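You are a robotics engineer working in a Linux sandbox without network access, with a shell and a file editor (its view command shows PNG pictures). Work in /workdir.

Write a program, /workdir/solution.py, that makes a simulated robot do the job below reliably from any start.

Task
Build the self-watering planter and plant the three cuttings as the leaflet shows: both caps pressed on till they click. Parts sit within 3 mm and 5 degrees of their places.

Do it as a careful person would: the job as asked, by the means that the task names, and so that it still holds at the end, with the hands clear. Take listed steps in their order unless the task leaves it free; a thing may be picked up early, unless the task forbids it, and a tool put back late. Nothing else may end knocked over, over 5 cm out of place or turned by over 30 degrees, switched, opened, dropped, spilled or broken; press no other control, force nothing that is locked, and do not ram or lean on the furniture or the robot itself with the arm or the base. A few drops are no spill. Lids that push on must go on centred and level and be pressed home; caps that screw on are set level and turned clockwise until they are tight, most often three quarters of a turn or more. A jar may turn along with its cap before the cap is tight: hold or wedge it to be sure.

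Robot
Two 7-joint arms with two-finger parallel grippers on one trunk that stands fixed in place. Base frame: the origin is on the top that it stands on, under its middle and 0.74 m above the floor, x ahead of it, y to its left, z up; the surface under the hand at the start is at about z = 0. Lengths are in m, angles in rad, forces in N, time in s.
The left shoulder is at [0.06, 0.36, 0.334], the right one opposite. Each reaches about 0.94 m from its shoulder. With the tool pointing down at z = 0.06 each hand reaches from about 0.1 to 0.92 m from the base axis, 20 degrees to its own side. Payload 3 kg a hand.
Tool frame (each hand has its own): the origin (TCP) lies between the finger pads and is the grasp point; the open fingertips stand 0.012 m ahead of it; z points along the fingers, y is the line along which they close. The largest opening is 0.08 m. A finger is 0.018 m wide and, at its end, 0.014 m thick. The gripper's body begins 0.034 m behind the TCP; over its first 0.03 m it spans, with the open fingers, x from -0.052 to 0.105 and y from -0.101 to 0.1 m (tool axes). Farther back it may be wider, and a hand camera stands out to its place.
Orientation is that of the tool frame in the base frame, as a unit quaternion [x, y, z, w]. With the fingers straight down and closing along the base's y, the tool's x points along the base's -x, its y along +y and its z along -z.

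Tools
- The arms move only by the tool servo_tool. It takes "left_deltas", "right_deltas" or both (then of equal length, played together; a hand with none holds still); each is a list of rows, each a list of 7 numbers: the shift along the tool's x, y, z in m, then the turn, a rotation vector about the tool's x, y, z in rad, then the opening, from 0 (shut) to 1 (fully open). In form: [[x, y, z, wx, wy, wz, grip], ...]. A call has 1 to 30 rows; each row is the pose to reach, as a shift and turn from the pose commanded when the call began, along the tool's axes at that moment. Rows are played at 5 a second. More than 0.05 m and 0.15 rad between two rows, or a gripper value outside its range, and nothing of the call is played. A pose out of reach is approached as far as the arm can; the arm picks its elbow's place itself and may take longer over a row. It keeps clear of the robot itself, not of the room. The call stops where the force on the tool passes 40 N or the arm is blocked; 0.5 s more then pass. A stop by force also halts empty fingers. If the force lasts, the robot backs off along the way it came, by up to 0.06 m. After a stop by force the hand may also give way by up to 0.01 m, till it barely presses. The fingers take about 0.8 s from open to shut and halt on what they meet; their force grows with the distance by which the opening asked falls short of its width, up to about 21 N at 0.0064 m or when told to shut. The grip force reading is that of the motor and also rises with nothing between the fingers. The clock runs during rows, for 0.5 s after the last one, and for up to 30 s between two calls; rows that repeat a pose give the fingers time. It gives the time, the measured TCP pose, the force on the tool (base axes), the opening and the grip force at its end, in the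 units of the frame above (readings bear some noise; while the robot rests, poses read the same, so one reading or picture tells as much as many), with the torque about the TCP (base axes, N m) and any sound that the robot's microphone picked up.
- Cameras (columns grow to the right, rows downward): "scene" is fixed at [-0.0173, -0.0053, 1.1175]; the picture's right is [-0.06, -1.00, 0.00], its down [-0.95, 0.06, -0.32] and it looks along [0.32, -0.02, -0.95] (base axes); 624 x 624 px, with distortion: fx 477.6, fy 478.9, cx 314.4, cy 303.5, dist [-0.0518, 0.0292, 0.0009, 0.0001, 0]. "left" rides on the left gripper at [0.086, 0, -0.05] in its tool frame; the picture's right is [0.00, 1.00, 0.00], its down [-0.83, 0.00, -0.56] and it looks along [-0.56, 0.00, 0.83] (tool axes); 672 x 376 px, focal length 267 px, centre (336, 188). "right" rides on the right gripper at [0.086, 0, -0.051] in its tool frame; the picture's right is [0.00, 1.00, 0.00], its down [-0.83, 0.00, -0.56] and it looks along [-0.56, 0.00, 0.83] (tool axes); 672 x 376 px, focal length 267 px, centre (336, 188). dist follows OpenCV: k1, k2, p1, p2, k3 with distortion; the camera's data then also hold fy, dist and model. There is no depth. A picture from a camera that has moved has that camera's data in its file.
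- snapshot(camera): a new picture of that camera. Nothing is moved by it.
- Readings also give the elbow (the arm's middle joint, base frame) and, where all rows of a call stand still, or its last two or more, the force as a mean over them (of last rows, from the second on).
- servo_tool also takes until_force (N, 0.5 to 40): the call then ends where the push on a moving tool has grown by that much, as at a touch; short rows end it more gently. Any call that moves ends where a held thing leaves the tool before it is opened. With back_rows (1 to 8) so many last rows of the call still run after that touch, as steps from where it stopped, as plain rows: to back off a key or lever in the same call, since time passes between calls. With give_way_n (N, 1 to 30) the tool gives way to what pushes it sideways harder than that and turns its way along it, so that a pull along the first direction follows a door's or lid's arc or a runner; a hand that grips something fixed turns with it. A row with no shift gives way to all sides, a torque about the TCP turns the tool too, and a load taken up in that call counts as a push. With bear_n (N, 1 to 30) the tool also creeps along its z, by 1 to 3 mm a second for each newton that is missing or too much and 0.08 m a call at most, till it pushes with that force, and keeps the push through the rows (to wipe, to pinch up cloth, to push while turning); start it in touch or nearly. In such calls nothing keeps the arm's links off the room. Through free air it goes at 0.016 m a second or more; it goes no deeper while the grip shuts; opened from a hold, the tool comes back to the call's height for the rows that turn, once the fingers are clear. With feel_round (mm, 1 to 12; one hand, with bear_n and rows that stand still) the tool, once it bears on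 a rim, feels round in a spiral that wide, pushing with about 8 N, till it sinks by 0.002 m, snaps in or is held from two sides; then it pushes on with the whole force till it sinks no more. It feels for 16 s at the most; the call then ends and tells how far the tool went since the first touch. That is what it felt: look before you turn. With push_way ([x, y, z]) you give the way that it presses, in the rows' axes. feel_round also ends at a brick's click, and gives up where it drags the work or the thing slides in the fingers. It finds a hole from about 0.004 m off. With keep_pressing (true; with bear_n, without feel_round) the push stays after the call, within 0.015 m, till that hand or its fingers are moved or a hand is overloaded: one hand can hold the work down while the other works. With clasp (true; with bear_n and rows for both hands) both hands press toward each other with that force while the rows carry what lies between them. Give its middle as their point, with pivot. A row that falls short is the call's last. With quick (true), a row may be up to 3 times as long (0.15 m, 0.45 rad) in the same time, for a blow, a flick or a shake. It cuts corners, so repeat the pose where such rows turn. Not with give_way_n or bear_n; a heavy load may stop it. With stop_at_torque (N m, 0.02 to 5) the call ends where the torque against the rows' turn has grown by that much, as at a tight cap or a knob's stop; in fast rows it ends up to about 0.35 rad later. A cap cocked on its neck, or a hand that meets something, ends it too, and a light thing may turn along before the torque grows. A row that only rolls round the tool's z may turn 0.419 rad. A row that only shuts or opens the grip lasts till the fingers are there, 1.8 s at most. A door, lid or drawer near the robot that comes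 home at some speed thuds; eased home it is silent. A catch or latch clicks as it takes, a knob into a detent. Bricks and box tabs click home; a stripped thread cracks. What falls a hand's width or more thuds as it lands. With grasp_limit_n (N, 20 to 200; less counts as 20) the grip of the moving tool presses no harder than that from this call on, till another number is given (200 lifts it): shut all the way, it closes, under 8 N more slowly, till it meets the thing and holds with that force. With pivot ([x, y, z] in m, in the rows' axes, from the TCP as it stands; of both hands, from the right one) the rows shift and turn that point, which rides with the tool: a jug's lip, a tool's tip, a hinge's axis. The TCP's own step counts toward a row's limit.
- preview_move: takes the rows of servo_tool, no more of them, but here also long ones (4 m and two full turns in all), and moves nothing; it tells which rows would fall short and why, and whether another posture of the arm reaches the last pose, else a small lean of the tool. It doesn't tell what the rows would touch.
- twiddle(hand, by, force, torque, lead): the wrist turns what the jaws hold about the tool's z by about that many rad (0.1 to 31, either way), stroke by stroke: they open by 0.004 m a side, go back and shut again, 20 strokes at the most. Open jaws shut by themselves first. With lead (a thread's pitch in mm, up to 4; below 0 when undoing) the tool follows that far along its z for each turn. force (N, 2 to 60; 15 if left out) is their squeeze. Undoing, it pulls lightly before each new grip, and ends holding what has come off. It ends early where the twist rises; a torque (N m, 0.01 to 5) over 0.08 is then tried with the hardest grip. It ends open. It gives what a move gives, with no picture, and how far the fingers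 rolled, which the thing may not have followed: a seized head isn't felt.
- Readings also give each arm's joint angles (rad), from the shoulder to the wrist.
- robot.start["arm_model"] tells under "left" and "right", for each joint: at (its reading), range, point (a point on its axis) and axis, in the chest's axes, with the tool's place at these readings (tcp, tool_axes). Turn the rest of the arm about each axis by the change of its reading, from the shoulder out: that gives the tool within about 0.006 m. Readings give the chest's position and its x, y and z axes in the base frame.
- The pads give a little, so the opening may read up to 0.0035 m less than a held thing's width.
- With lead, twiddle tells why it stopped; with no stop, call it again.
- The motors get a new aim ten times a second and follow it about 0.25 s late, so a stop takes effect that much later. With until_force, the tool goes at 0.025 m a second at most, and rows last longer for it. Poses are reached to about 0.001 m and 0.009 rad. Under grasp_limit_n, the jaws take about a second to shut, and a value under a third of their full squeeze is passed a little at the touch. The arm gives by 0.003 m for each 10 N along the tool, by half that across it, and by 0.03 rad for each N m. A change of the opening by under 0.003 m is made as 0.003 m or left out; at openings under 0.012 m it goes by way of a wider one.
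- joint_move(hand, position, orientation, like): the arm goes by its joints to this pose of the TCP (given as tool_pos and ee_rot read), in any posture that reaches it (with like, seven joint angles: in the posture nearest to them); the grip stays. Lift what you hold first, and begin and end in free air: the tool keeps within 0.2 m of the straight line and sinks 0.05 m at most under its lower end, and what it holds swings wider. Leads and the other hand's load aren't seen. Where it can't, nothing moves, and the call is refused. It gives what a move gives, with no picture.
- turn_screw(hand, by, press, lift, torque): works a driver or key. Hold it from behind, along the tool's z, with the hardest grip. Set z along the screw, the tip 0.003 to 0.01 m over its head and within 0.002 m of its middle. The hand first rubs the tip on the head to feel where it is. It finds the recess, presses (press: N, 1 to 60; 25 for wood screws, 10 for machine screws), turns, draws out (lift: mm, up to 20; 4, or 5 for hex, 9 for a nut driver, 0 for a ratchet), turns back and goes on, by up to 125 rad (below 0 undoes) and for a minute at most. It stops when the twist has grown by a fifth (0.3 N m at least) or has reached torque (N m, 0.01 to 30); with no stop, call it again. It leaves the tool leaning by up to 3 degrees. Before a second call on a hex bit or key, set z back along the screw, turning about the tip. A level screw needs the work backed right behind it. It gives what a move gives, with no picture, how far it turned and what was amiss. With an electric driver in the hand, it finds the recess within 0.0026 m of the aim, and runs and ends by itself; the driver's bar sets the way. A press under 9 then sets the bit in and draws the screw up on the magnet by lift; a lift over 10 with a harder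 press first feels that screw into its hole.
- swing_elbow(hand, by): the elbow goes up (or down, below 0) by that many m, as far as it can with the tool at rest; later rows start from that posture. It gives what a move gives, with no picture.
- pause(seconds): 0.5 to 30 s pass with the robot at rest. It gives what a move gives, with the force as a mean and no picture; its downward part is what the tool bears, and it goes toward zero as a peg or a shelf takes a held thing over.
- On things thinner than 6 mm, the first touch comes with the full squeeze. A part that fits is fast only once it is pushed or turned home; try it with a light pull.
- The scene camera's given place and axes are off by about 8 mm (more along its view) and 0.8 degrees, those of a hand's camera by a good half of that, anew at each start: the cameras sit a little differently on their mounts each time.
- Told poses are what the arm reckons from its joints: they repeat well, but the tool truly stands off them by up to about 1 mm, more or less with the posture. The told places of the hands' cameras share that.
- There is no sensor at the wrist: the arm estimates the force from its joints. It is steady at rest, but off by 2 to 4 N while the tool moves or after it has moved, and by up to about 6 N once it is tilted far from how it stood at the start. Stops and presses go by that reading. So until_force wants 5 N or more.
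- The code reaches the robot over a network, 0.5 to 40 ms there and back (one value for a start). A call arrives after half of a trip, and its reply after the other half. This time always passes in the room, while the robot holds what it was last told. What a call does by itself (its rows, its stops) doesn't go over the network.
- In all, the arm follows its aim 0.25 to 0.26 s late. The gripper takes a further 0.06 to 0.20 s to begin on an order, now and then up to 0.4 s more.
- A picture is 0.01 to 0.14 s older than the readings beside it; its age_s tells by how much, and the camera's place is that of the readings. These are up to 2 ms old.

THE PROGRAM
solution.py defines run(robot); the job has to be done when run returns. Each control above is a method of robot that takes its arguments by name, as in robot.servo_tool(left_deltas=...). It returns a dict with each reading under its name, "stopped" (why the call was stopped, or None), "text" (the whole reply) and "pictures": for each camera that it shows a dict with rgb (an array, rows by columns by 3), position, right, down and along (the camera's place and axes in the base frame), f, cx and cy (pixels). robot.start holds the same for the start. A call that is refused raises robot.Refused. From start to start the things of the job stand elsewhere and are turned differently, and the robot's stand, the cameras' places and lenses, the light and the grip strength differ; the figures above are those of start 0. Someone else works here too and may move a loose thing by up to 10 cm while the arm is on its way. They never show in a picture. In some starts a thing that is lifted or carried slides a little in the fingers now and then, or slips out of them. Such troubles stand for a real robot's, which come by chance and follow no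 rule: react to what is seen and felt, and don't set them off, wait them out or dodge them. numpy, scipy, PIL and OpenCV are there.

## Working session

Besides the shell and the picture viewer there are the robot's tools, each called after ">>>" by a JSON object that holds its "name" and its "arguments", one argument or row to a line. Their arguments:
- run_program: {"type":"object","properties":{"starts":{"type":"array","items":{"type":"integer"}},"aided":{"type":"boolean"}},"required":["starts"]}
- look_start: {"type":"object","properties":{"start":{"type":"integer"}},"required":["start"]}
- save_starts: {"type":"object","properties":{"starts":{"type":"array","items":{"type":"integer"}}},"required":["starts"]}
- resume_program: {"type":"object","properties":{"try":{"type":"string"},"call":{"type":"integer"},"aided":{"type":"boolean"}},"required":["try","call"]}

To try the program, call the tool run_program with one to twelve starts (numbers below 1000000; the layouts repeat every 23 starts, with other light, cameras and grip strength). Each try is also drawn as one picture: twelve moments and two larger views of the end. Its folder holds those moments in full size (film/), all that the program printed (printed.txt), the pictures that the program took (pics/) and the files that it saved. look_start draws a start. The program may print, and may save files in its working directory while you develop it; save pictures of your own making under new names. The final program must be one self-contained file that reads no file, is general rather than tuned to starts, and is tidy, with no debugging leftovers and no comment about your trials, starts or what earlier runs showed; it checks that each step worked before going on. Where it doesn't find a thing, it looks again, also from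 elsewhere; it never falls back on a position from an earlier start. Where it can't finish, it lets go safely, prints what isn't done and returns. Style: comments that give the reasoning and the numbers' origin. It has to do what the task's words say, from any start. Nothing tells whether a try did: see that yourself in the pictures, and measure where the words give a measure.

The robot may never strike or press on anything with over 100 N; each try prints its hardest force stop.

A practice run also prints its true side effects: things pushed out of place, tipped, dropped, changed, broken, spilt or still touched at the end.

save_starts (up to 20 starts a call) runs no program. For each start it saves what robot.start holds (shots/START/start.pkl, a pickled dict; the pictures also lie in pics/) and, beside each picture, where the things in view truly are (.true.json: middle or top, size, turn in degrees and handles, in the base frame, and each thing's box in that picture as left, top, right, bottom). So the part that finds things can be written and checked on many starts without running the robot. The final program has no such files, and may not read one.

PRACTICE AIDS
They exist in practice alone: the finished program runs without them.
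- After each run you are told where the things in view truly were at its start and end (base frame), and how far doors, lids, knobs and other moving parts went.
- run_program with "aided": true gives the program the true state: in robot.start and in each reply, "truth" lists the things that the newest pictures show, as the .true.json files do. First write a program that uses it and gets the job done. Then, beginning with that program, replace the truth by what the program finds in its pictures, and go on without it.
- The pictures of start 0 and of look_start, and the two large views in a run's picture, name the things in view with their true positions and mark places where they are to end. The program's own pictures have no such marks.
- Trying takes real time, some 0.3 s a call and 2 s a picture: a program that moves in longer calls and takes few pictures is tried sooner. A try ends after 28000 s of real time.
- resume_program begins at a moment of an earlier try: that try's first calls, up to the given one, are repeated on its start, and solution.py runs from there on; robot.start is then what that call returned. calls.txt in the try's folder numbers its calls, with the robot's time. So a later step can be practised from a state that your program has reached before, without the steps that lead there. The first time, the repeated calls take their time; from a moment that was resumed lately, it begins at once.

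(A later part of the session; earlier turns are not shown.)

```bash
cd /workdir; cat src/e_view.py src/f_find.py
```

```text
# ----------------------------------------------------------------------------- pictures

# A colour's tones are the logarithms of its brightness, of red over green and of blue over green.
# Light and shade change only the first. DARK is added to each level to calm the grain in shadows.
TONES, DARK = np.array([[1 / 3, 1, 0], [1 / 3, -1, -1], [1 / 3, 0, 1]], np.float32), 12
TABLE_RGB = np.array([62, 78, 73])      # each camera's gains are set so that the table reads this
# The things' tones as measured in such pictures, and then how far each of the three spreads.
COLOURS = {
    "table": (4.4, -0.2, -0.06, 0.35, 0.03, 0.025), "room": (4.8, -0.03, 0.02, 0.6, 0.04, 0.06),
    "grey": (4.3, -0.03, -0.01, 0.3, 0.025, 0.025), "white": (5.35, -0.02, -0.01, 0.15, 0.025, 0.025),
    "print": (5.0, -0.01, -0.03, 0.4, 0.035, 0.035), "wood": (4.7, 0.15, -0.29, 0.3, 0.025, 0.035),
    "cane": (4.4, 0.18, -0.48, 0.25, 0.04, 0.055), "cream": (4.65, 0.035, -0.155, 0.35, 0.035, 0.025),
    "clear": (4.9, -0.1, -0.01, 0.18, 0.025, 0.02), "blue": (4.3, -0.41, 0.39, 0.55, 0.13, 0.09),
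    "clay": (3.9, 0.59, -0.23, 0.5, 0.12, 0.07), "red": (4.1, 0.95, -0.2, 0.35, 0.13, 0.1),
    "green": (3.8, -0.66, -0.43, 0.35, 0.1, 0.08), "leaf": (3.9, -0.35, -0.48, 0.3, 0.09, 0.12),
    "brown": (3.7, 0.09, -0.12, 0.25, 0.06, 0.06)}


def edge_strength(slopes, brighter):
    """How clear edges are, from rows of the colours' slopes across them (see circle_mark)."""
    return np.where(brighter[:, None] == 0, np.linalg.norm(slopes, axis=2),
                    (-brighter[:, None] * slopes.sum(2) / np.sqrt(3)).clip(0))


class View:
    """A picture of a hand's camera, with where it was taken and what of the robot is in it."""

    def __init__(self, arm, picture, balls, held=None):
        self.arm, self.balls = arm, balls
        self.rgb = picture["rgb"]
        self.told = camera_pose(picture)
        self.focal = picture["f"]
        self.centre = np.array([picture["cx"], picture["cy"]]) - 0.5    # pixels count from 0
        self.tool = self.told @ inverse(arm.mount)      # has one more digit than the tool's reading
        self.width = arm.width
        self.held = held and Thing(held.shape, self.tool @ arm.hold)

    @property
    def pose(self):
        return self.told @ self.arm.camera_error

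    def local(self, points):
        pose = self.pose
        return (points - pose[:3, 3]) @ pose[:3, :3]

    def pixels(self, points):
        local = self.local(points)
        return self.focal * local[..., :2] / np.maximum(local[..., 2:], 0.001) + self.centre

    def points(self, pixels, depths):
        """The points that lie behind these pixels, this far along the camera's axis."""
        flat = np.c_[(pixels - self.centre) / self.focal, np.ones(len(pixels))]
        return placed(self.pose, flat * np.reshape(depths, (-1, 1)))

    def sample(self, image, pixels):
        pixels = pixels.astype(np.float32)
        return cv2.remap(image, pixels[..., 0], pixels[..., 1], cv2.INTER_LINEAR,
                         borderMode=cv2.BORDER_REPLICATE)

    def to_robot(self, points):
        """At which share of the way to each point the line of sight meets the fingers or links."""
        eye = self.pose[:3, 3]
        lows, highs = (corners[:4, None] for corners in hand_boxes(self.width))
        start = placed(inverse(self.tool), eye)
        rays = placed(inverse(self.tool), points) - start + 1e-9
        meets = np.stack([(lows - 0.001 - start) / rays, (highs + 0.001 - start) / rays])
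        enter, leave = meets.min(0).max(2), meets.max(0).min(2)
        shares = np.where(enter < leave, enter / 1.1, np.inf).min(0)        # with their shadows
        middles = self.balls[:, :3] - eye
        nearest = unit(points - eye) @ middles.T
        inside = nearest ** 2 - (np.sum(middles * middles, 1) - self.balls[:, 3] ** 2)
        k, ball = np.nonzero((inside > 0) & (nearest > 0))
        reach = nearest[k, ball] - np.sqrt(inside[k, ball])
        np.minimum.at(shares, k, reach / np.linalg.norm(points[k] - eye, axis=1))
        return shares

    def to_things(self, points, things):
        """At which share of the way to each point the line of sight first meets one of the things,
        and that thing's colour there."""
        shares, colours = np.full(len(points), np.inf), np.full(len(points), None)
        eye = self.pose[:3, 3]
        ways = unit(points - eye)
        for thing in things:
            back = inverse(thing.pose)
            for piece in thing.shape.pieces:
                toward = placed(thing.pose, piece.middle) - eye
                near = np.flatnonzero(toward @ toward - (ways @ toward) ** 2 < piece.extent ** 2)
                if len(near):
                    enter, leave = piece.span(placed(back, eye), placed(back, points[near]))
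                    met = (enter < leave) & (enter < shares[near]) & (leave > 0)
                    shares[near[met]] = enter[met]
                    colours[near[met]] = piece.colour or thing.shape.colour
        return shares, colours

    def behind_things(self, points, things, reach=0.995):
        return self.to_things(points, things)[0] < reach

    @cached_property
    def tones(self):
        return np.log(cv2.GaussianBlur(self.rgb * self.arm.gains, (0, 0), 0.7) + DARK) @ TONES

    def likeness(self, colour):
        """How well each pixel fits the colour, from 0 to 1; 0.5 at three spreads off."""
        means, spreads = np.array(COLOURS[colour]).reshape(2, 3)
        off = cv2.transform(self.tones, np.c_[np.diag(1 / spreads), -means / spreads])
        return 1 / (1 + np.square(cv2.transform(off * off, np.full((1, 3), 1 / 9))))

    def backdrop(self, things, table):
        """What the picture would show if there were only these things on the table: the depth at
        each pixel, how well the pixel fits a colour that would be there or just beside it, and
        whether two colours meet there."""
        height, width = self.rgb.shape[:2]
        rows, columns = np.mgrid[1.5:height:4, 1.5:width:4]
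        eye = self.pose[:3, 3]
        ends = self.points(np.c_[columns.ravel(), rows.ravel()], 1.0)
        floor = eye[2] / np.maximum(eye[2] - ends[:, 2], 0.01)
        spots = (eye + floor[:, None] * (ends - eye))[:, :2]
        depths, colours = self.to_things(ends, things + [self.held] * bool(self.held))
        colours[depths == np.inf] = "room"
        colours[(depths == np.inf) & ((spots > table[0]) & (spots < table[1])).all(1)] = "table"
        robot = self.to_robot(ends)
        colours[robot < np.minimum(depths, floor)] = "room"

        def enlarged(values, widen=1):
            image = cv2.dilate(values.reshape(rows.shape).astype(np.float32), np.ones((widen, widen)))
            return cv2.resize(image, (width, height), interpolation=cv2.INTER_NEAREST)

        areas = {colour: enlarged(colours == colour, 3) for colour in set(colours)}
        fits = np.max([self.likeness(colour) * area for colour, area in areas.items()], 0)
        return enlarged(np.minimum.reduce([depths, floor, robot])), fits, sum(areas.values()) > 1

    @cached_property
    def bare(self):
        """1 where the picture shows nothing but the table for 2 px around."""
        return cv2.erode((self.likeness("table") > 0.5).astype(np.uint8), np.ones((5, 5)))

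    def misses(self, thing):
        """Whether the picture shows the bare table where much of the thing should be."""
        probes = placed(thing.pose, thing.shape.probes)
        pixels = self.pixels(probes[self.frames(probes)])
        return len(pixels) > len(probes) / 2 and self.sample(self.bare, pixels[None]).mean() > 0.4

    def frames(self, points):
        pixels = self.pixels(points)
        return ((self.local(points)[:, 2] > 0.03) & (pixels > 3).all(1)
                & (pixels < np.array(self.rgb.shape[1::-1]) - 4).all(1))

    def sees(self, points, things=()):
        seen = self.frames(points)
        seen[seen] = self.to_robot(points[seen]) > 1
        seen[seen] = ~self.behind_things(points[seen], things)
        return seen

    def edges_of(self, thing, others):
        """Where the picture should show edges of the thing: points on it, the edges' outward
        directions in the picture, and which side is the brighter (see circle_mark)."""
        shape, found = thing.shape, []
        if self.local(thing.middle)[2] < 0.03:
            return np.zeros((0, 3)), np.zeros((0, 2)), np.zeros(0)
        for piece in shape.outlined:
            corners = placed(thing.pose, piece.corners)
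            pixels = self.pixels(corners)
            loop = cv2.convexHull(pixels.astype(np.float32), returnPoints=False)[:, 0]
            loop = np.r_[loop, loop[0]]
            sides = np.diff(pixels[loop], axis=0)
            marks = np.r_[0, np.cumsum(np.linalg.norm(sides, axis=1))]
            places = np.interp(np.arange(0.5, marks[-1], max(2.0, marks[-1] / 160)),
                               marks, np.arange(len(loop)))
            k, share = places.astype(int), (places % 1)[:, None]
            points = corners[loop[k]] * (1 - share) + corners[loop[k + 1]] * share
            normals = unit(sides[k, ::-1] * [1, -1])
            # An outline that lies over another piece of the same thing shows no sure edge.
            beside = self.points(self.pixels(points) + 1.5 * normals, self.local(points)[:, 2])
            free = ~self.behind_things(beside, [thing], reach=np.inf)
            found.append((points[free], normals[free], np.zeros(free.sum())))
        if shape.marks and (self.pose[:3, 3] - thing.middle) @ thing.pose[:3, 2] > 0:
            points = placed(thing.pose, shape.marks[0])
            outward = shape.marks[1] @ thing.pose[:3, :3].T
            along = self.pixels(points + 1e-4 * np.cross(thing.pose[:3, 2], outward)) - self.pixels(points)
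            free = ~self.behind_things(points + 0.001 * thing.pose[:3, 2], [thing])
            found.append((points[free], unit(along[free, ::-1] * [-1, 1]), shape.marks[2][free]))
        if not found:
            return np.zeros((0, 3)), np.zeros((0, 2)), np.zeros(0)
        points, normals, brighter = (np.concatenate(column) for column in zip(*found))
        seen = self.sees(points, others)
        return points[seen], normals[seen], brighter[seen]

    @cached_property
    def smooth(self):
        return cv2.GaussianBlur(self.rgb, (0, 0), 0.9)

    def best_shift(self, pixels, normals, brighter, reach):
        """The shift within reach (px) that lays most of these edges on edges of the picture."""
        shifts = np.mgrid[-reach:reach + 1, -reach:reach + 1].reshape(2, -1).T
        some = slice(None, None, len(pixels) // 150 + 1)
        slopes = sum(0.5 * side * self.sample(self.smooth, (pixels + side * normals)[some, None] + shifts)
                     for side in (-1, 1))
        shown = np.tanh(edge_strength(slopes, brighter[some]) / 12).mean(0)
        return shifts[np.argmax(shown * (1 - 0.15 * np.sum(shifts ** 2, 1) / reach ** 2))]

    def nearest_edges(self, pixels, normals, brighter, reach):
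        """How far out along the normals the clearest edge within reach (px) lies, and whether
        there is one."""
        steps = np.arange(-reach - 2, reach + 2.01, 0.5)
        line = pixels[:, None] + steps[:, None] * normals[:, None]
        aside = (normals[:, ::-1] * [1, -1])[:, None]
        image = self.rgb.astype(np.float32)
        colours = np.mean([self.sample(image, line + k * aside) for k in (-0.7, 0, 0.7)], 0)
        slopes = 2 * gaussian_filter1d(colours, 1.4, axis=1, order=1)       # per pixel
        strength = edge_strength(slopes, brighter)
        peaks = ((strength >= np.roll(strength, 1, 1)) & (strength >= np.roll(strength, -1, 1))
                 & (np.abs(steps) <= reach))
        best = np.argmax(strength * peaks * np.exp(-0.5 * (steps / reach) ** 2), 1)
        best, row = best.clip(1, len(steps) - 2), np.arange(len(pixels))
        before, top, after = (strength[row, best + k] for k in (-1, 0, 1))
        offsets = steps[best] + 0.25 * (before - after) / np.minimum(before - 2 * top + after, -1e-6)
        return offsets, peaks[row, best] & (top > 3)        # grain stays under 3 levels a pixel


def colour_shown(thing, views, others):
    """How well the views show the thing's colour where they see it, from 0 to 1; 1 if they do not."""
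    probes, fits = placed(thing.pose, thing.shape.probes), []
    for view in views:
        pixels = view.pixels(probes[view.sees(probes, others + [view.held] * bool(view.held))])
        fits += list(view.sample(view.likeness(thing.shape.colour), pixels[None])[0]) if len(pixels) else []
    return np.mean(fits) if len(fits) > 10 else 1.0


def align(thing, views, others, spread, reach=0.006, frame=None, calibrate=None):
    """Moves the thing till its edges lie on those in the views. Returns the share of them that
    is found there and their number.

    spread says how far it may have shifted along, and turned about, the axes of frame (the
    base's, at the thing's middle, if left out); 0 holds it. reach is how far off it may be at
    first. With calibrate, an arm, that arm's camera error is solved for as well.
    """
    frame = pose_of(thing.middle) if frame is None else frame
    # The unknowns: the thing's shift and turn, the camera's, and how far blur widens outlines.
    spread = np.r_[spread, np.repeat([0.006, 0.01], 3) * (calibrate is not None), 0.3]
    total, support = np.zeros(13), np.zeros(0, bool)
    for first, share in zip([True] + [False] * 5, (1, 0.7, 0.5, 0.3, 0, 0)):
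        slopes, errors, scales, found = [], [], [], []
        for view in views:
            hiding = others + ([view.held] if view.held and not thing.held else [])
            points, normals, brighter = view.edges_of(thing, hiding)
            if not len(points):
                continue
            local = view.local(points)
            pixel_reach = round(np.clip(share * reach * view.focal / np.median(local[:, 2]), 2, 14))
            pixels, shift = view.pixels(points), np.zeros(2)
            if first:
                shift = view.best_shift(pixels, normals, brighter, pixel_reach)
                pixel_reach = max(pixel_reach // 2, 2)
            offsets, good = view.nearest_edges(pixels + shift, normals, brighter, pixel_reach)
            # How a point's picture moves along its normal as the point moves.
            pull = view.focal / local[:, 2:] * np.c_[
                normals, -np.sum(normals * local[:, :2], 1) / local[:, 2]]
            framed = pull @ view.pose[:3, :3].T @ frame[:3, :3]
            slopes.append(np.c_[
                framed, np.cross(placed(inverse(frame), points), framed),
                -np.c_[pull, np.cross(local, pull)] * (view.arm is calibrate), brighter == 0])
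            errors.append(offsets + normals @ shift - total[12] * (brighter == 0))
            scales.append(np.full(len(points), pixel_reach / 5 + np.linalg.norm(shift) / 3))
            found.append(good)
        if not slopes:
            return 0.0, 0
        slopes, errors, scales, found = map(np.concatenate, (slopes, errors, scales, found))
        slopes, step = slopes * spread, np.zeros(13)
        for _ in range(6):
            # Cauchy weights. Neighbouring points err alike, so each counts as if 1.5 px off.
            weights = found / (1 + ((errors - slopes @ step) / scales) ** 2) / 1.5 ** 2
            step = np.linalg.solve(slopes.T * weights @ slopes + np.eye(13),
                                   slopes.T * weights @ errors - total / np.maximum(spread, 1e-9))
        support = found & (np.abs(errors - slopes @ step) < 1)
        step *= spread
        total += step
        thing.pose = frame @ moved(turn(*step[3:6]), step[:3]) @ inverse(frame) @ thing.pose
        if calibrate is not None:
            calibrate.camera_error = calibrate.camera_error @ moved(turn(*step[9:12]), step[6:9])
    return support.mean(), len(support)


# ----------------------------------------------------------------------------- finding things

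def set_gains(arm, views):
    """Sets the camera's gains by the table, whose dull green fills most of the views."""
    pixels = np.vstack([cv2.blur(view.rgb, (4, 4))[::4, ::4].reshape(-1, 3) for view in views])
    tones = np.log(pixels + float(DARK)) @ TONES
    table = (np.abs(tones - COLOURS["table"][:3]) < [1, 0.09, 0.12]).all(1)
    if table.mean() > 0.05:
        arm.gains = (TABLE_RGB / np.median(pixels[table], 0)).astype(np.float32)


class Evidence:
    """What the views say of a colour at each point of a lattice over an area of the table: up to
    1 for each view that shows it there, down to -1 for each that shows just what the map has behind
    that point. Views in which the map's things or the robot hide the point have no say."""

    STEP = np.array([3, 3, 6]) * MM

    def __init__(self, views, colour, things, table, area, height=0.2):
        self.corner = np.r_[area[0], 0.003]
        size = np.ceil((np.r_[area[1], height] - self.corner) / self.STEP).astype(int)
        self.votes, self.voters = np.zeros((2, *size[::-1]), np.float32)
        xs, ys = np.arange(size[0], dtype=np.float32), np.arange(size[1], dtype=np.float32)[:, None]
        for view in views:
            depths, backdrop, borders = view.backdrop(things, table)
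            say = view.likeness(colour) - backdrop * (colour != "table")
            say[borders & (say > 0)] *= 0.5     # where two colours blur, they may pass for a third
            layers = np.dstack([say, depths + 0.002])
            lens = np.array([[view.focal, 0, view.centre[0]], [0, view.focal, view.centre[1]], [0, 0, 1]])
            to_pixels = lens @ (inverse(view.pose) @ pose_of(self.corner, np.diag(self.STEP)))[:3]
            for level in range(size[2]):
                warp = np.c_[to_pixels[:, :2], to_pixels[:, 2:] @ [level, 1]].astype(np.float32)
                said, limit = cv2.split(cv2.warpPerspective(
                    layers, warp, tuple(size[:2]), flags=cv2.WARP_INVERSE_MAP | cv2.INTER_NEAREST))
                depth = warp[2, 0] * xs + (warp[2, 1] * ys + warp[2, 2])
                seen = (depth > 0.03) & (depth < limit)
                self.votes[level] += said * seen
                self.voters[level] += seen

    def at(self, poses, points):
        """The votes and the voters at a thing's points, in a row for each of its poses. Outside
        the lattice all speaks against it."""
        points = points @ poses[:, :3, :3].swapaxes(1, 2) + poses[:, None, :3, 3]
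        cells = np.moveaxis((points - self.corner) / self.STEP, -1, 0)[::-1]
        cells[0] = cells[0].clip(0)
        return map_coordinates(self.votes, cells, order=1, cval=-1), map_coordinates(self.voters, cells, order=1, cval=2)

    def merits(self, poses, probes, halo=()):
        """For each pose the mean say at the probes, less what speaks for the colour in the halo.
        What few views see counts for less."""
        votes, voters = self.at(poses, probes)
        merits = votes.mean(1) / (voters.mean(1) + 0.7)
        if len(halo):
            votes, voters = self.at(poses, halo)
            merits -= (votes.clip(0) / (voters + 0.7)).mean(1)
        return merits

    def best_points(self, count, random):
        """Points drawn from those with the best say."""
        say = self.votes / (self.voters + 1.5)
        cells = np.argwhere(say >= say.max() - 0.4 * abs(say.max()))
        return self.corner + cells[random.integers(len(cells), size=count), ::-1] * self.STEP


def table_edges(views):
    """The corners of the table (least and greatest x and y), as far as the views show it."""
    area = np.array([[-0.1, -1.2], [1.2, 1.2]])
    evidence = Evidence(views, "table", [], area, area, 0.004)
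    green = (evidence.votes[0] > 0.4 * np.maximum(evidence.voters[0], 1)).astype(np.uint8)
    cells = np.argwhere(cv2.morphologyEx(green, cv2.MORPH_OPEN, np.ones((15, 15))))[:, ::-1]
    if not len(cells):
        raise Trouble("the table is not to be seen")
    corners = area[0] + np.array([cells.min(0), cells.max(0)]) * Evidence.STEP[:2]
    corners[0, 0] = min(corners[0, 0], -0.03)       # the near edge lies behind the robot's feet
    return corners


def search(shape, evidence, random, count=6000):
    """The poses of the shape that the evidence bears out best, and how well each.

    A candidate is the x and y of its middle, its height over the table, and its heading, tilt
    and spin. Heights and tilts below 0 count as 0: most things stand upright on the table, so any
    other pose has to be borne out a little better. What is not picked up is always upright, and
    the leaflet faces the robot.
    """
    def poses_of(draws):
        lift, tilt = draws[:, [2, 4]].clip(0, [0.2, 0.3 if shape is DECK else np.pi]).T * bool(shape.grips)
        heading = 0.7 * np.sin(draws[:, 3]) - np.pi / 2 if shape is LEAFLET else draws[:, 3]
        poses = turns_about(2, heading) @ turns_about(1, tilt) @ turns_about(2, draws[:, 5] * (tilt > 0))
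        lowest = (poses[:, 2, :3] @ shape.corners.T).min(1)
        return moved(poses, np.c_[draws[:, :2] - poses[:, :2, :3] @ shape.middle, lift - lowest])

    def merits(draws):
        return evidence.merits(poses_of(draws), shape.probes, shape.halo) - 0.04 * (draws[:, [2, 4]] > 0).sum(1)

    # Each first candidate has one of its probes on a point with a good say.
    draws = np.c_[np.zeros((count, 3)), random.uniform(-np.pi, np.pi, (count, 3))]
    draws[::4, 4] = np.pi / 2
    draws[:, 4] *= bool(shape.grips) and shape is not DECK
    poses = poses_of(draws)
    probes = shape.probes[random.integers(len(shape.probes), size=count), :, None]
    draws[:, :3] = evidence.best_points(count, random) - (poses[:, :3, :3] @ probes)[..., 0] - poses[:, :3, 3]
    draws[random.uniform(size=count) < 0.6, 2] = -0.01
    merit = merits(draws)
    changes = np.r_[np.full(3, 0.002 + 0.1 * shape.extent), 0.15 if shape.large else 0.3, 0.2, 0.3]
    for generation in range(12):
        # Of those at about the same spot, the best few of each tilt stay, so that rivals live on.
        keep, crowd = [], max(4 - generation // 2, 1)
        for k in np.argsort(-merit):
            alike = ((np.linalg.norm(draws[keep, :2] - draws[k, :2], axis=1) < shape.extent)
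                     & (np.abs(draws[keep, 4].clip(0) - max(draws[k, 4], 0)) < 0.5))
            keep += [k] * bool(alike.sum() < crowd)
            if len(keep) >= 8 * crowd:
                break
        changed = draws[keep, None] + 0.8 ** generation * changes * random.normal(size=(len(keep), 50, 6))
        if shape.large:     # a long thing fits nearly as well when it is slid along itself
            changed[:, 30:] = draws[keep, None]
            changed[:, 30:, :2] += poses_of(draws[keep])[:, None, :2, 0] * random.uniform(-0.12, 0.12, (len(keep), 20, 1))
        changed[:, 0] = draws[keep]
        changed[draws[keep, 4] <= 0, :, 4] = 0
        found = merits(changed.reshape(-1, 6)).reshape(len(keep), -1)
        draws, merit = changed[np.arange(len(keep)), found.argmax(1)], found.max(1)
    best = [k for k in np.argsort(-merit)[:5] if merit[k] > max(merit.max() - 0.15, 0.12)]
    return zip(poses_of(draws)[best], merit[best])


def settle(thing, views, others):
    """Fits a thing that is roughly found to its edges. Returns the share of them that is there."""
    free = bool(thing.shape.grips)
    for reach in (0.01, 0.005) if thing.shape.large else (0.005,):
        spin = reach / max(thing.shape.extent, 0.02)
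        align(thing, views, others, np.r_[reach, reach, free * np.array([0.003, 0.05, 0.05]), spin], reach)
    # What is nearly upright, or nearly on the table, is taken to be so.
    if tilt_of(thing.pose) < 0.15:
        thing.pose = moved(thing.set_down(thing.middle * [1, 1, 0], True), thing.bottom * UP)
    on_table = thing.bottom < 0.0025
    thing.pose = moved(thing.pose, -thing.bottom * on_table * UP)
    spread = [0.002, 0.002, 0.002 * (not on_table), 0, 0, 0.05 * (thing.shape.turns or not thing.standing)]
    return align(thing, views, others, spread, 0.003)[0]


def twins_of(shape, pose):
    """The poses that colour alone does not tell from this one."""
    twists = (turns_about(2, np.arange(4) * np.pi / 2) if shape is BOARD else
              turns_about(2, [0, np.pi]) if shape in (TROUGH, DECK) else
              turns_about(0, [0] if shape in (LEAFLET, ARCH, CUTTING) else [0, np.pi]))
    return pose @ moved(twists, shape.middle) @ pose_of(-shape.middle)


def spin_by_leaves(cutting, views, others, table):
    leaves = Evidence(views, "leaf", others, table, cutting.middle[:2] + [[-0.08], [0.08]])
    blades = np.vstack([piece.skin for piece in CUTTING.pieces if piece.colour == "leaf"])
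    spun = cutting.pose @ turns_about(2, np.arange(90) * 4 * DEG)
    cutting.pose = spun[leaves.merits(spun, blades).argmax()]


def calibrate(trough, views):
    """Measures the trough, and how far each camera stands off its told place, in views of the
    trough from several sides. Which way round it stands shows only now."""
    arms, trials = list({view.arm: None for view in views}), []
    for pose in twins_of(TROUGH, trough.pose):
        trough.pose, supports = pose, []
        for arm in arms:
            arm.camera_error = np.eye(4)
        for shift, reach, both in ((0.006, 0.016, False), (0.003, 0.008, False), (0.002, 0.003, True)):
            supports = [align(trough, [view for view in views if both or view.arm is arm], [],
                              [shift, shift, 0, 0, 0, 0.02], reach, calibrate=arm)[0] for arm in arms]
        trials.append((min(supports), trough.pose, [arm.camera_error for arm in arms]))
    support, trough.pose, errors = max(trials, key=lambda trial: trial[0])
    for arm, error in zip(arms, errors):
        arm.camera_error = error
    return support


def find(shape, views, things, table, area, random):
    """A thing of this shape that the views show in the area and that is not among the things on
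    the map; or None. Both its colour and its edges have to be there."""
    evidence = Evidence(views, shape.colour, things, table, area, 0.03 if shape is LEAFLET else max(shape.height + 0.08, 0.15))
    best, best_merit = None, 0.8
    find.log = []  # DEV
    for pose, merit in search(shape, evidence, random):
        for twin in twins_of(shape, pose):
            thing = Thing(shape, twin)
            if shape is CUTTING:
                spin_by_leaves(thing, views, things, table)
            # A thing is rather upright than on its side, and rather so than upside down.
            whole = 2 * merit + settle(thing, views, things) + 0.05 * thing.pose[2, 2]
            find.log.append((whole, merit, *thing.middle / MM, tilt_of(thing.pose) / DEG))  # DEV
            if whole > best_merit:
                best, best_merit = thing, whole
    if best:
        # From afar, only plain cases are taken for sure. Leaves and the clear cap's mouth need a close look.
        best.sure = shape.large or (best_merit > 1.3 and tilt_of(best.pose) < 0.01 and shape not in (CUTTING, GAUGE_CAP))
    return best
```

```bash
cd /workdir; cat src/g_crew.py
```

```text
# ----------------------------------------------------------------------------- moving and looking

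# Large things are looked for first: once on the map, they explain what they hide.
THINGS = [TROUGH, BOARD, DECK, LEAFLET, *[ARCH] * 2, *[POT] * 3, TUBE, FLOAT, FILLER_CAP,
          *[CUTTING] * 3, *[WICK] * 3, GAUGE_CAP]
SAFE_HEIGHT = 0.2       # the hands stay over the tallest part (an arch, 0.18) while one is lost
# Views of the trough from above and from four sides: the camera's place from the trough's middle,
# and the tool's yaw and pitch in degrees. They are for the left hand; the right one mirrors them.
TROUGH_VIEWS = [(0, 0, 0.32, 0, 34), (-0.1, -0.05, 0.3, 0, 8), (0, -0.13, 0.3, 50, 15),
                (0, 0.13, 0.3, -50, 15), (0.09, 0, 0.33, 0, 50)]


class Crew:
    """The two arms at work: they travel, look, and keep the planner's map up to date."""

    def __init__(self, robot):
        self.robot = robot
        self.arms = [Arm(robot, "left"), Arm(robot, "right")]
        self.planner = Planner(self.arms)
        self.random = self.planner.random
        self.planner.things = self.things = [Thing(shape, pose_of(-UP)) for shape in THINGS]
        self.trough = self.things[0]
        for thing in self.things:
            thing.lost, thing.sure = True, False

    def others(self, thing=None):
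        """The things, besides this one, that rest in known places."""
        return [other for other in self.things if not (other is thing or other.held or other.lost)]

    def travel(self, arm, joints, pose=None):
        """Through free air to this posture, in which the tool has this pose."""
        skins = [arm.load.shape.skin] if arm.load else []
        route = self.planner.route(arm, joints, [placed(arm.hold, skin[::len(skin) // 250 + 1]) for skin in skins])
        if route is None:
            Dev.noway(self, arm, joints)  # DEV
            raise NoWay(f"the {arm.side} arm finds no free way")
        arm.follow(route)
        if pose is not None: note('  arrived', len(route), (arm.pose - pose)[:3, 3] / MM, gap_between(arm.pose, pose)[1] / DEG)  # DEV
        if pose is not None:
            arm.move(pose)

    def stand_aside(self, arm, joints):
        if np.abs(arm.joints - joints).max() > 0.15:
            self.travel(arm, joints)

    def rise(self, arm, height):
        """Brings the TCP up to this height, as straight as the room allows."""
        pose = moved(arm.aim, (height - arm.aim[2, 3]) * UP)
        joints, reached = arm.solve(pose, arm.joints)
        if height > arm.aim[2, 3] + 0.01 and reached[0] and (arm.slack(joints) > LEAST_SLACK).all():
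            if self.planner.spare(arm, joints, arm.width, self.planner.room(), self.planner.other(arm).joints).min() > 0:
                self.travel(arm, joints[0], pose)

    # -- taking pictures

    def look(self, arm):
        """A new view. Things that it shows to be gone from their places are marked as lost."""
        picture = self.robot.snapshot(camera=arm.side)["pictures"][arm.side]
        arm.note_mount(picture)
        other = self.planner.other(arm)
        balls = np.vstack([self.planner.fixed, np.c_[arm.link_balls(arm.joints)[1][0], Arm.BALLS][:8],
                           np.c_[other.link_balls(other.joints)[1][0], Arm.BALLS]])
        view = View(arm, picture, balls, arm.load)
        for thing in self.others():
            thing.lost = thing.sure and view.misses(thing)
            if thing.lost: note('  MISSED', thing.shape.name, thing.middle / MM, Dev.err(thing))  # DEV
        return view

    def look_from(self, arms, cameras, costs=0.0):
        """The view from the best of these poses that one of the arms gets to, in a list; an empty
        one if none does. The poses have the camera's position and the tool's axes."""
        room, plans = self.planner.room(), []
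        for arm in arms:
            tools = cameras @ pose_of(-arm.mount[:3, 3])
            aside = self.planner.rest(self.planner.other(arm), tools[:1, :3, 3])
            more, joints = self.planner.path_costs(arm, [tools], 0.0, arm.width + 0.01, room, aside)
            if any(thing.lost for thing in self.things):
                more += UNFIT * (hand_to_table(moved(tools, -SAFE_HEIGHT * UP), arm.width) < 0)
            # Short ways are better, and so is a way for which the other arm need not move.
            more += (costs + 0.15 * np.abs(joints - arm.joints).max(1)
                     + min(np.abs(self.planner.other(arm).joints - aside).max(), 1.5))
            plans += [(more[k], arm, aside, joints[k], tools[k]) for k in np.argsort(more)[:2] if more[k] < UNFIT]
        for _, arm, aside, joints, pose in sorted(plans, key=lambda plan: plan[0]):
            note('  view cost', _)  # DEV
            with suppress(NoWay):
                self.stand_aside(self.planner.other(arm), aside)
                self.travel(arm, joints, pose)
                return [self.look(arm)]
        note('  no view', cameras[0, :3, 3] / MM)  # DEV
        return []

    def look_at(self, target, offset, thing=None):
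        """A view of the target, where the thing is, from about this far off it (see look_from)."""
        count = 500
        strays = self.random.normal(size=(count, 3)) * np.linspace(0, 0.4, count)[:, None]
        sights = strays * np.linalg.norm(offset) - offset
        # The fingers fill the picture's foot, so the target is kept toward its head.
        yaws, nods = self.random.uniform([-np.pi, -0.4], [np.pi, 0.15], (count, 2)).T
        ahead, aside, up = (unit(sights)[:, None] @ turns_about(2, yaws)[:, :3, :3])[:, 0].T
        pitches = CAMERA_LEAN - np.arctan2(ahead, -up) + nods
        lines = target - np.linspace(0.15, 1, 18)[:, None] * sights[:, None]
        hidden = self.planner.load_gaps(lines, self.planner.room([thing])) < 0.01
        costs = 10 * np.sum(strays ** 2, 1) + (aside / 0.5) ** 4 + 0.5 * pitches ** 2 + 5 * hidden
        return self.look_from(self.arms, moved(turns_about(2, yaws) @ turns_about(1, pitches + np.pi), target - sights), costs)

    def look_round(self, target, radius, height, count, thing=None):
        """Views of the target from so many places on a circle over it."""
        offsets = placed(turn(z=self.random.uniform(0, 2 * np.pi)), ring(radius, height * UP, count))
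        return [view for offset in offsets for view in self.look_at(target, offset, thing)]

    def sweep(self):
        """Views of the whole table, each time from other places. One takes in about 0.4 x 0.7 m."""
        xs, ys = (np.linspace(low + 0.1, high - 0.1, count) for (low, high), count in zip(self.planner.table.T, (3, 5)))
        return [view for k, y in enumerate(ys) for x in xs[::1 - 2 * (k % 2)]
                for view in self.look_round(np.array([x, y, 0.02]), 0.1, 0.33, 1)]

    # -- the map

    def survey(self):
        """Photographs the table, calibrates the cameras and looks for all things."""
        def rows(arm, ys):
            """The near row looks back to the robot's feet, the far one out to the table's edge."""
            poses = [tool_pose([x, y * np.sign(arm.base[1]), 0.45], 0, pitch * DEG) for k, y in enumerate(ys)
                     for x, pitch in ((0.47, 20), (0.33, 45))[::1 - 2 * (k % 2)]]
            return [view for pose in poses for view in self.look_from([arm], pose[None])]

        Dev.tag = 'survey'  # DEV
        for arm in self.arms:
            self.rise(arm, 0.4)
        views = []
        for arm in self.arms:
            own = rows(arm, (0.38, 0.12))
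            set_gains(arm, own)
            views += own
        # Walls may stand close behind the table, and 0.15 m from its ends.
        self.planner.table = table_edges(views)
        self.planner.fence = self.planner.table + [[-0.35, -0.15], [0.025, 0.15]]
        for arm in self.arms[::-1]:
            outer = abs(self.planner.table[int(arm.base[1] > 0), 1]) - 0.08
            views += rows(arm, [min(outer, 0.64)] * bool(outer > 0.48))
        self.planner.table = table_edges(views)
        note('table', self.planner.table.ravel() / MM)  # DEV

        # Turned end for end, three of the trough's four rings would still fit: 0.76 of its edges.
        for least in (0.85, 0.8, 0.6):
            evidence = Evidence(views, TROUGH.colour, [], self.planner.table, self.planner.table, 0.07)
            for self.trough.pose, _ in list(search(TROUGH, evidence, self.random))[:1]:
                Dev.tag = 'calib'  # DEV
                close = [view for arm in self.arms for side in np.sign(arm.base[1:2])
                         for x, y, z, yaw, pitch in TROUGH_VIEWS for view in self.look_from([arm], tool_pose(
                             self.trough.pose[:3, 3] + [x, side * y, z], side * yaw * DEG, pitch * DEG)[None])]
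                support = calibrate(self.trough, close)
                note('calib', support, [a.camera_error[:3, 3] / MM for a in self.arms], self.trough.pose[:3, 3] / MM)  # DEV
                if support > least:
                    self.trough.lost, self.trough.sure, self.trough.fitted = False, True, True
                    return self.find_lost(views + close, self.planner.table)
            views += self.sweep()
        raise Trouble("the trough is not to be found")

    def shift(self, thing, pose):
        """Gives a thing its new pose. All that is fitted in the planter goes along with the trough
        or the deck."""
        change = pose @ inverse(thing.pose)
        for other in self.things:
            if other is thing or (other.fitted and thing.fitted and thing.shape.large):
                other.pose, other.lost, other.sure = change @ other.pose, False, True

    def find_lost(self, views, area):
        for thing in self.things:
            found = thing.lost and find(thing.shape, views, self.others(thing), self.planner.table, area, self.random)
            if found:
                self.shift(thing, found.pose)
                thing.sure = found.sure
            if found is not False: note('find', thing.shape.name, found and (found.middle / MM).round(), found and found.sure, Dev.top(), found and Dev.err(thing))  # DEV

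    def inspect(self, thing):
        """Measures a thing anew in close views from all sides. If it is not there, it is lost."""
        Dev.tag = 'inspect ' + thing.shape.name  # DEV
        distance = 0.09 + thing.shape.extent
        views = self.look_round(thing.middle, 0.75 * distance, distance, 5, thing)
        area = thing.middle[:2] + np.array([[-1], [1]]) * (thing.shape.extent + 0.03)
        found = find(thing.shape, views, self.others(thing), self.planner.table, area, self.random)
        thing.lost = not found
        if found:
            self.shift(thing, found.pose)
        note('inspect', thing.shape.name, len(views), found and (found.middle / MM).round(), Dev.top(), Dev.err(thing))  # DEV

    def update_map(self):
        """Finds what is lost: round the place where it surely was, or else all over the table.
        Then takes a close look at what has been seen only vaguely."""
        sweeps = 0
        for _ in range(3 * len(self.things)):
            lost = [thing for thing in self.things if thing.lost]
            vague = [thing for thing in self.things if not thing.sure]
            if not lost and not vague:
                return
            if not lost:
                self.inspect(vague[0])
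                continue
            for arm in self.arms:
                self.rise(arm, SAFE_HEIGHT + 0.06)
            if lost[0].sure:
                Dev.tag = 'near ' + lost[0].shape.name  # DEV
                lost[0].sure, spot = False, lost[0].middle * [1, 1, 0] + 0.02 * UP
                area = spot[:2] + np.array([[-1], [1]]) * (lost[0].shape.extent + 0.2)
                self.find_lost(self.look_round(spot, 0.13, 0.3, 4, lost[0]), area)
            elif sweeps < 3:
                Dev.tag = 'sweep'  # DEV
                sweeps += 1
                self.find_lost(self.sweep(), self.planner.table)
            else:
                break
        raise Trouble(f"the {(lost + vague)[0].shape.name} is not to be found")

    def measure(self, thing, views, slide):
        """Fits a thing that rests where it is to the views: it may have slid by about slide, and
        turned accordingly. False if they show that it is not there."""
        spin = slide / max(thing.shape.extent, 0.02) * bool(thing.shape.turns or thing.shape.large or not thing.standing)
        trial, others = Thing(thing.shape, thing.pose), self.others(thing)
        support, count = align(trial, views, others, [slide, slide, 0, 0, 0, spin], 0.002 + 1.5 * slide)
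        colour = colour_shown(trial, views, others)
        note('  measure', thing.shape.name, support, count, colour, (trial.pose - thing.pose)[:3, 3] / MM, 'err', Dev.err(trial))  # DEV
        there = support > 0.45 and colour > 0.15
        if there and count >= 20:
            self.shift(thing, trial.pose)
        return there or count < 20
```

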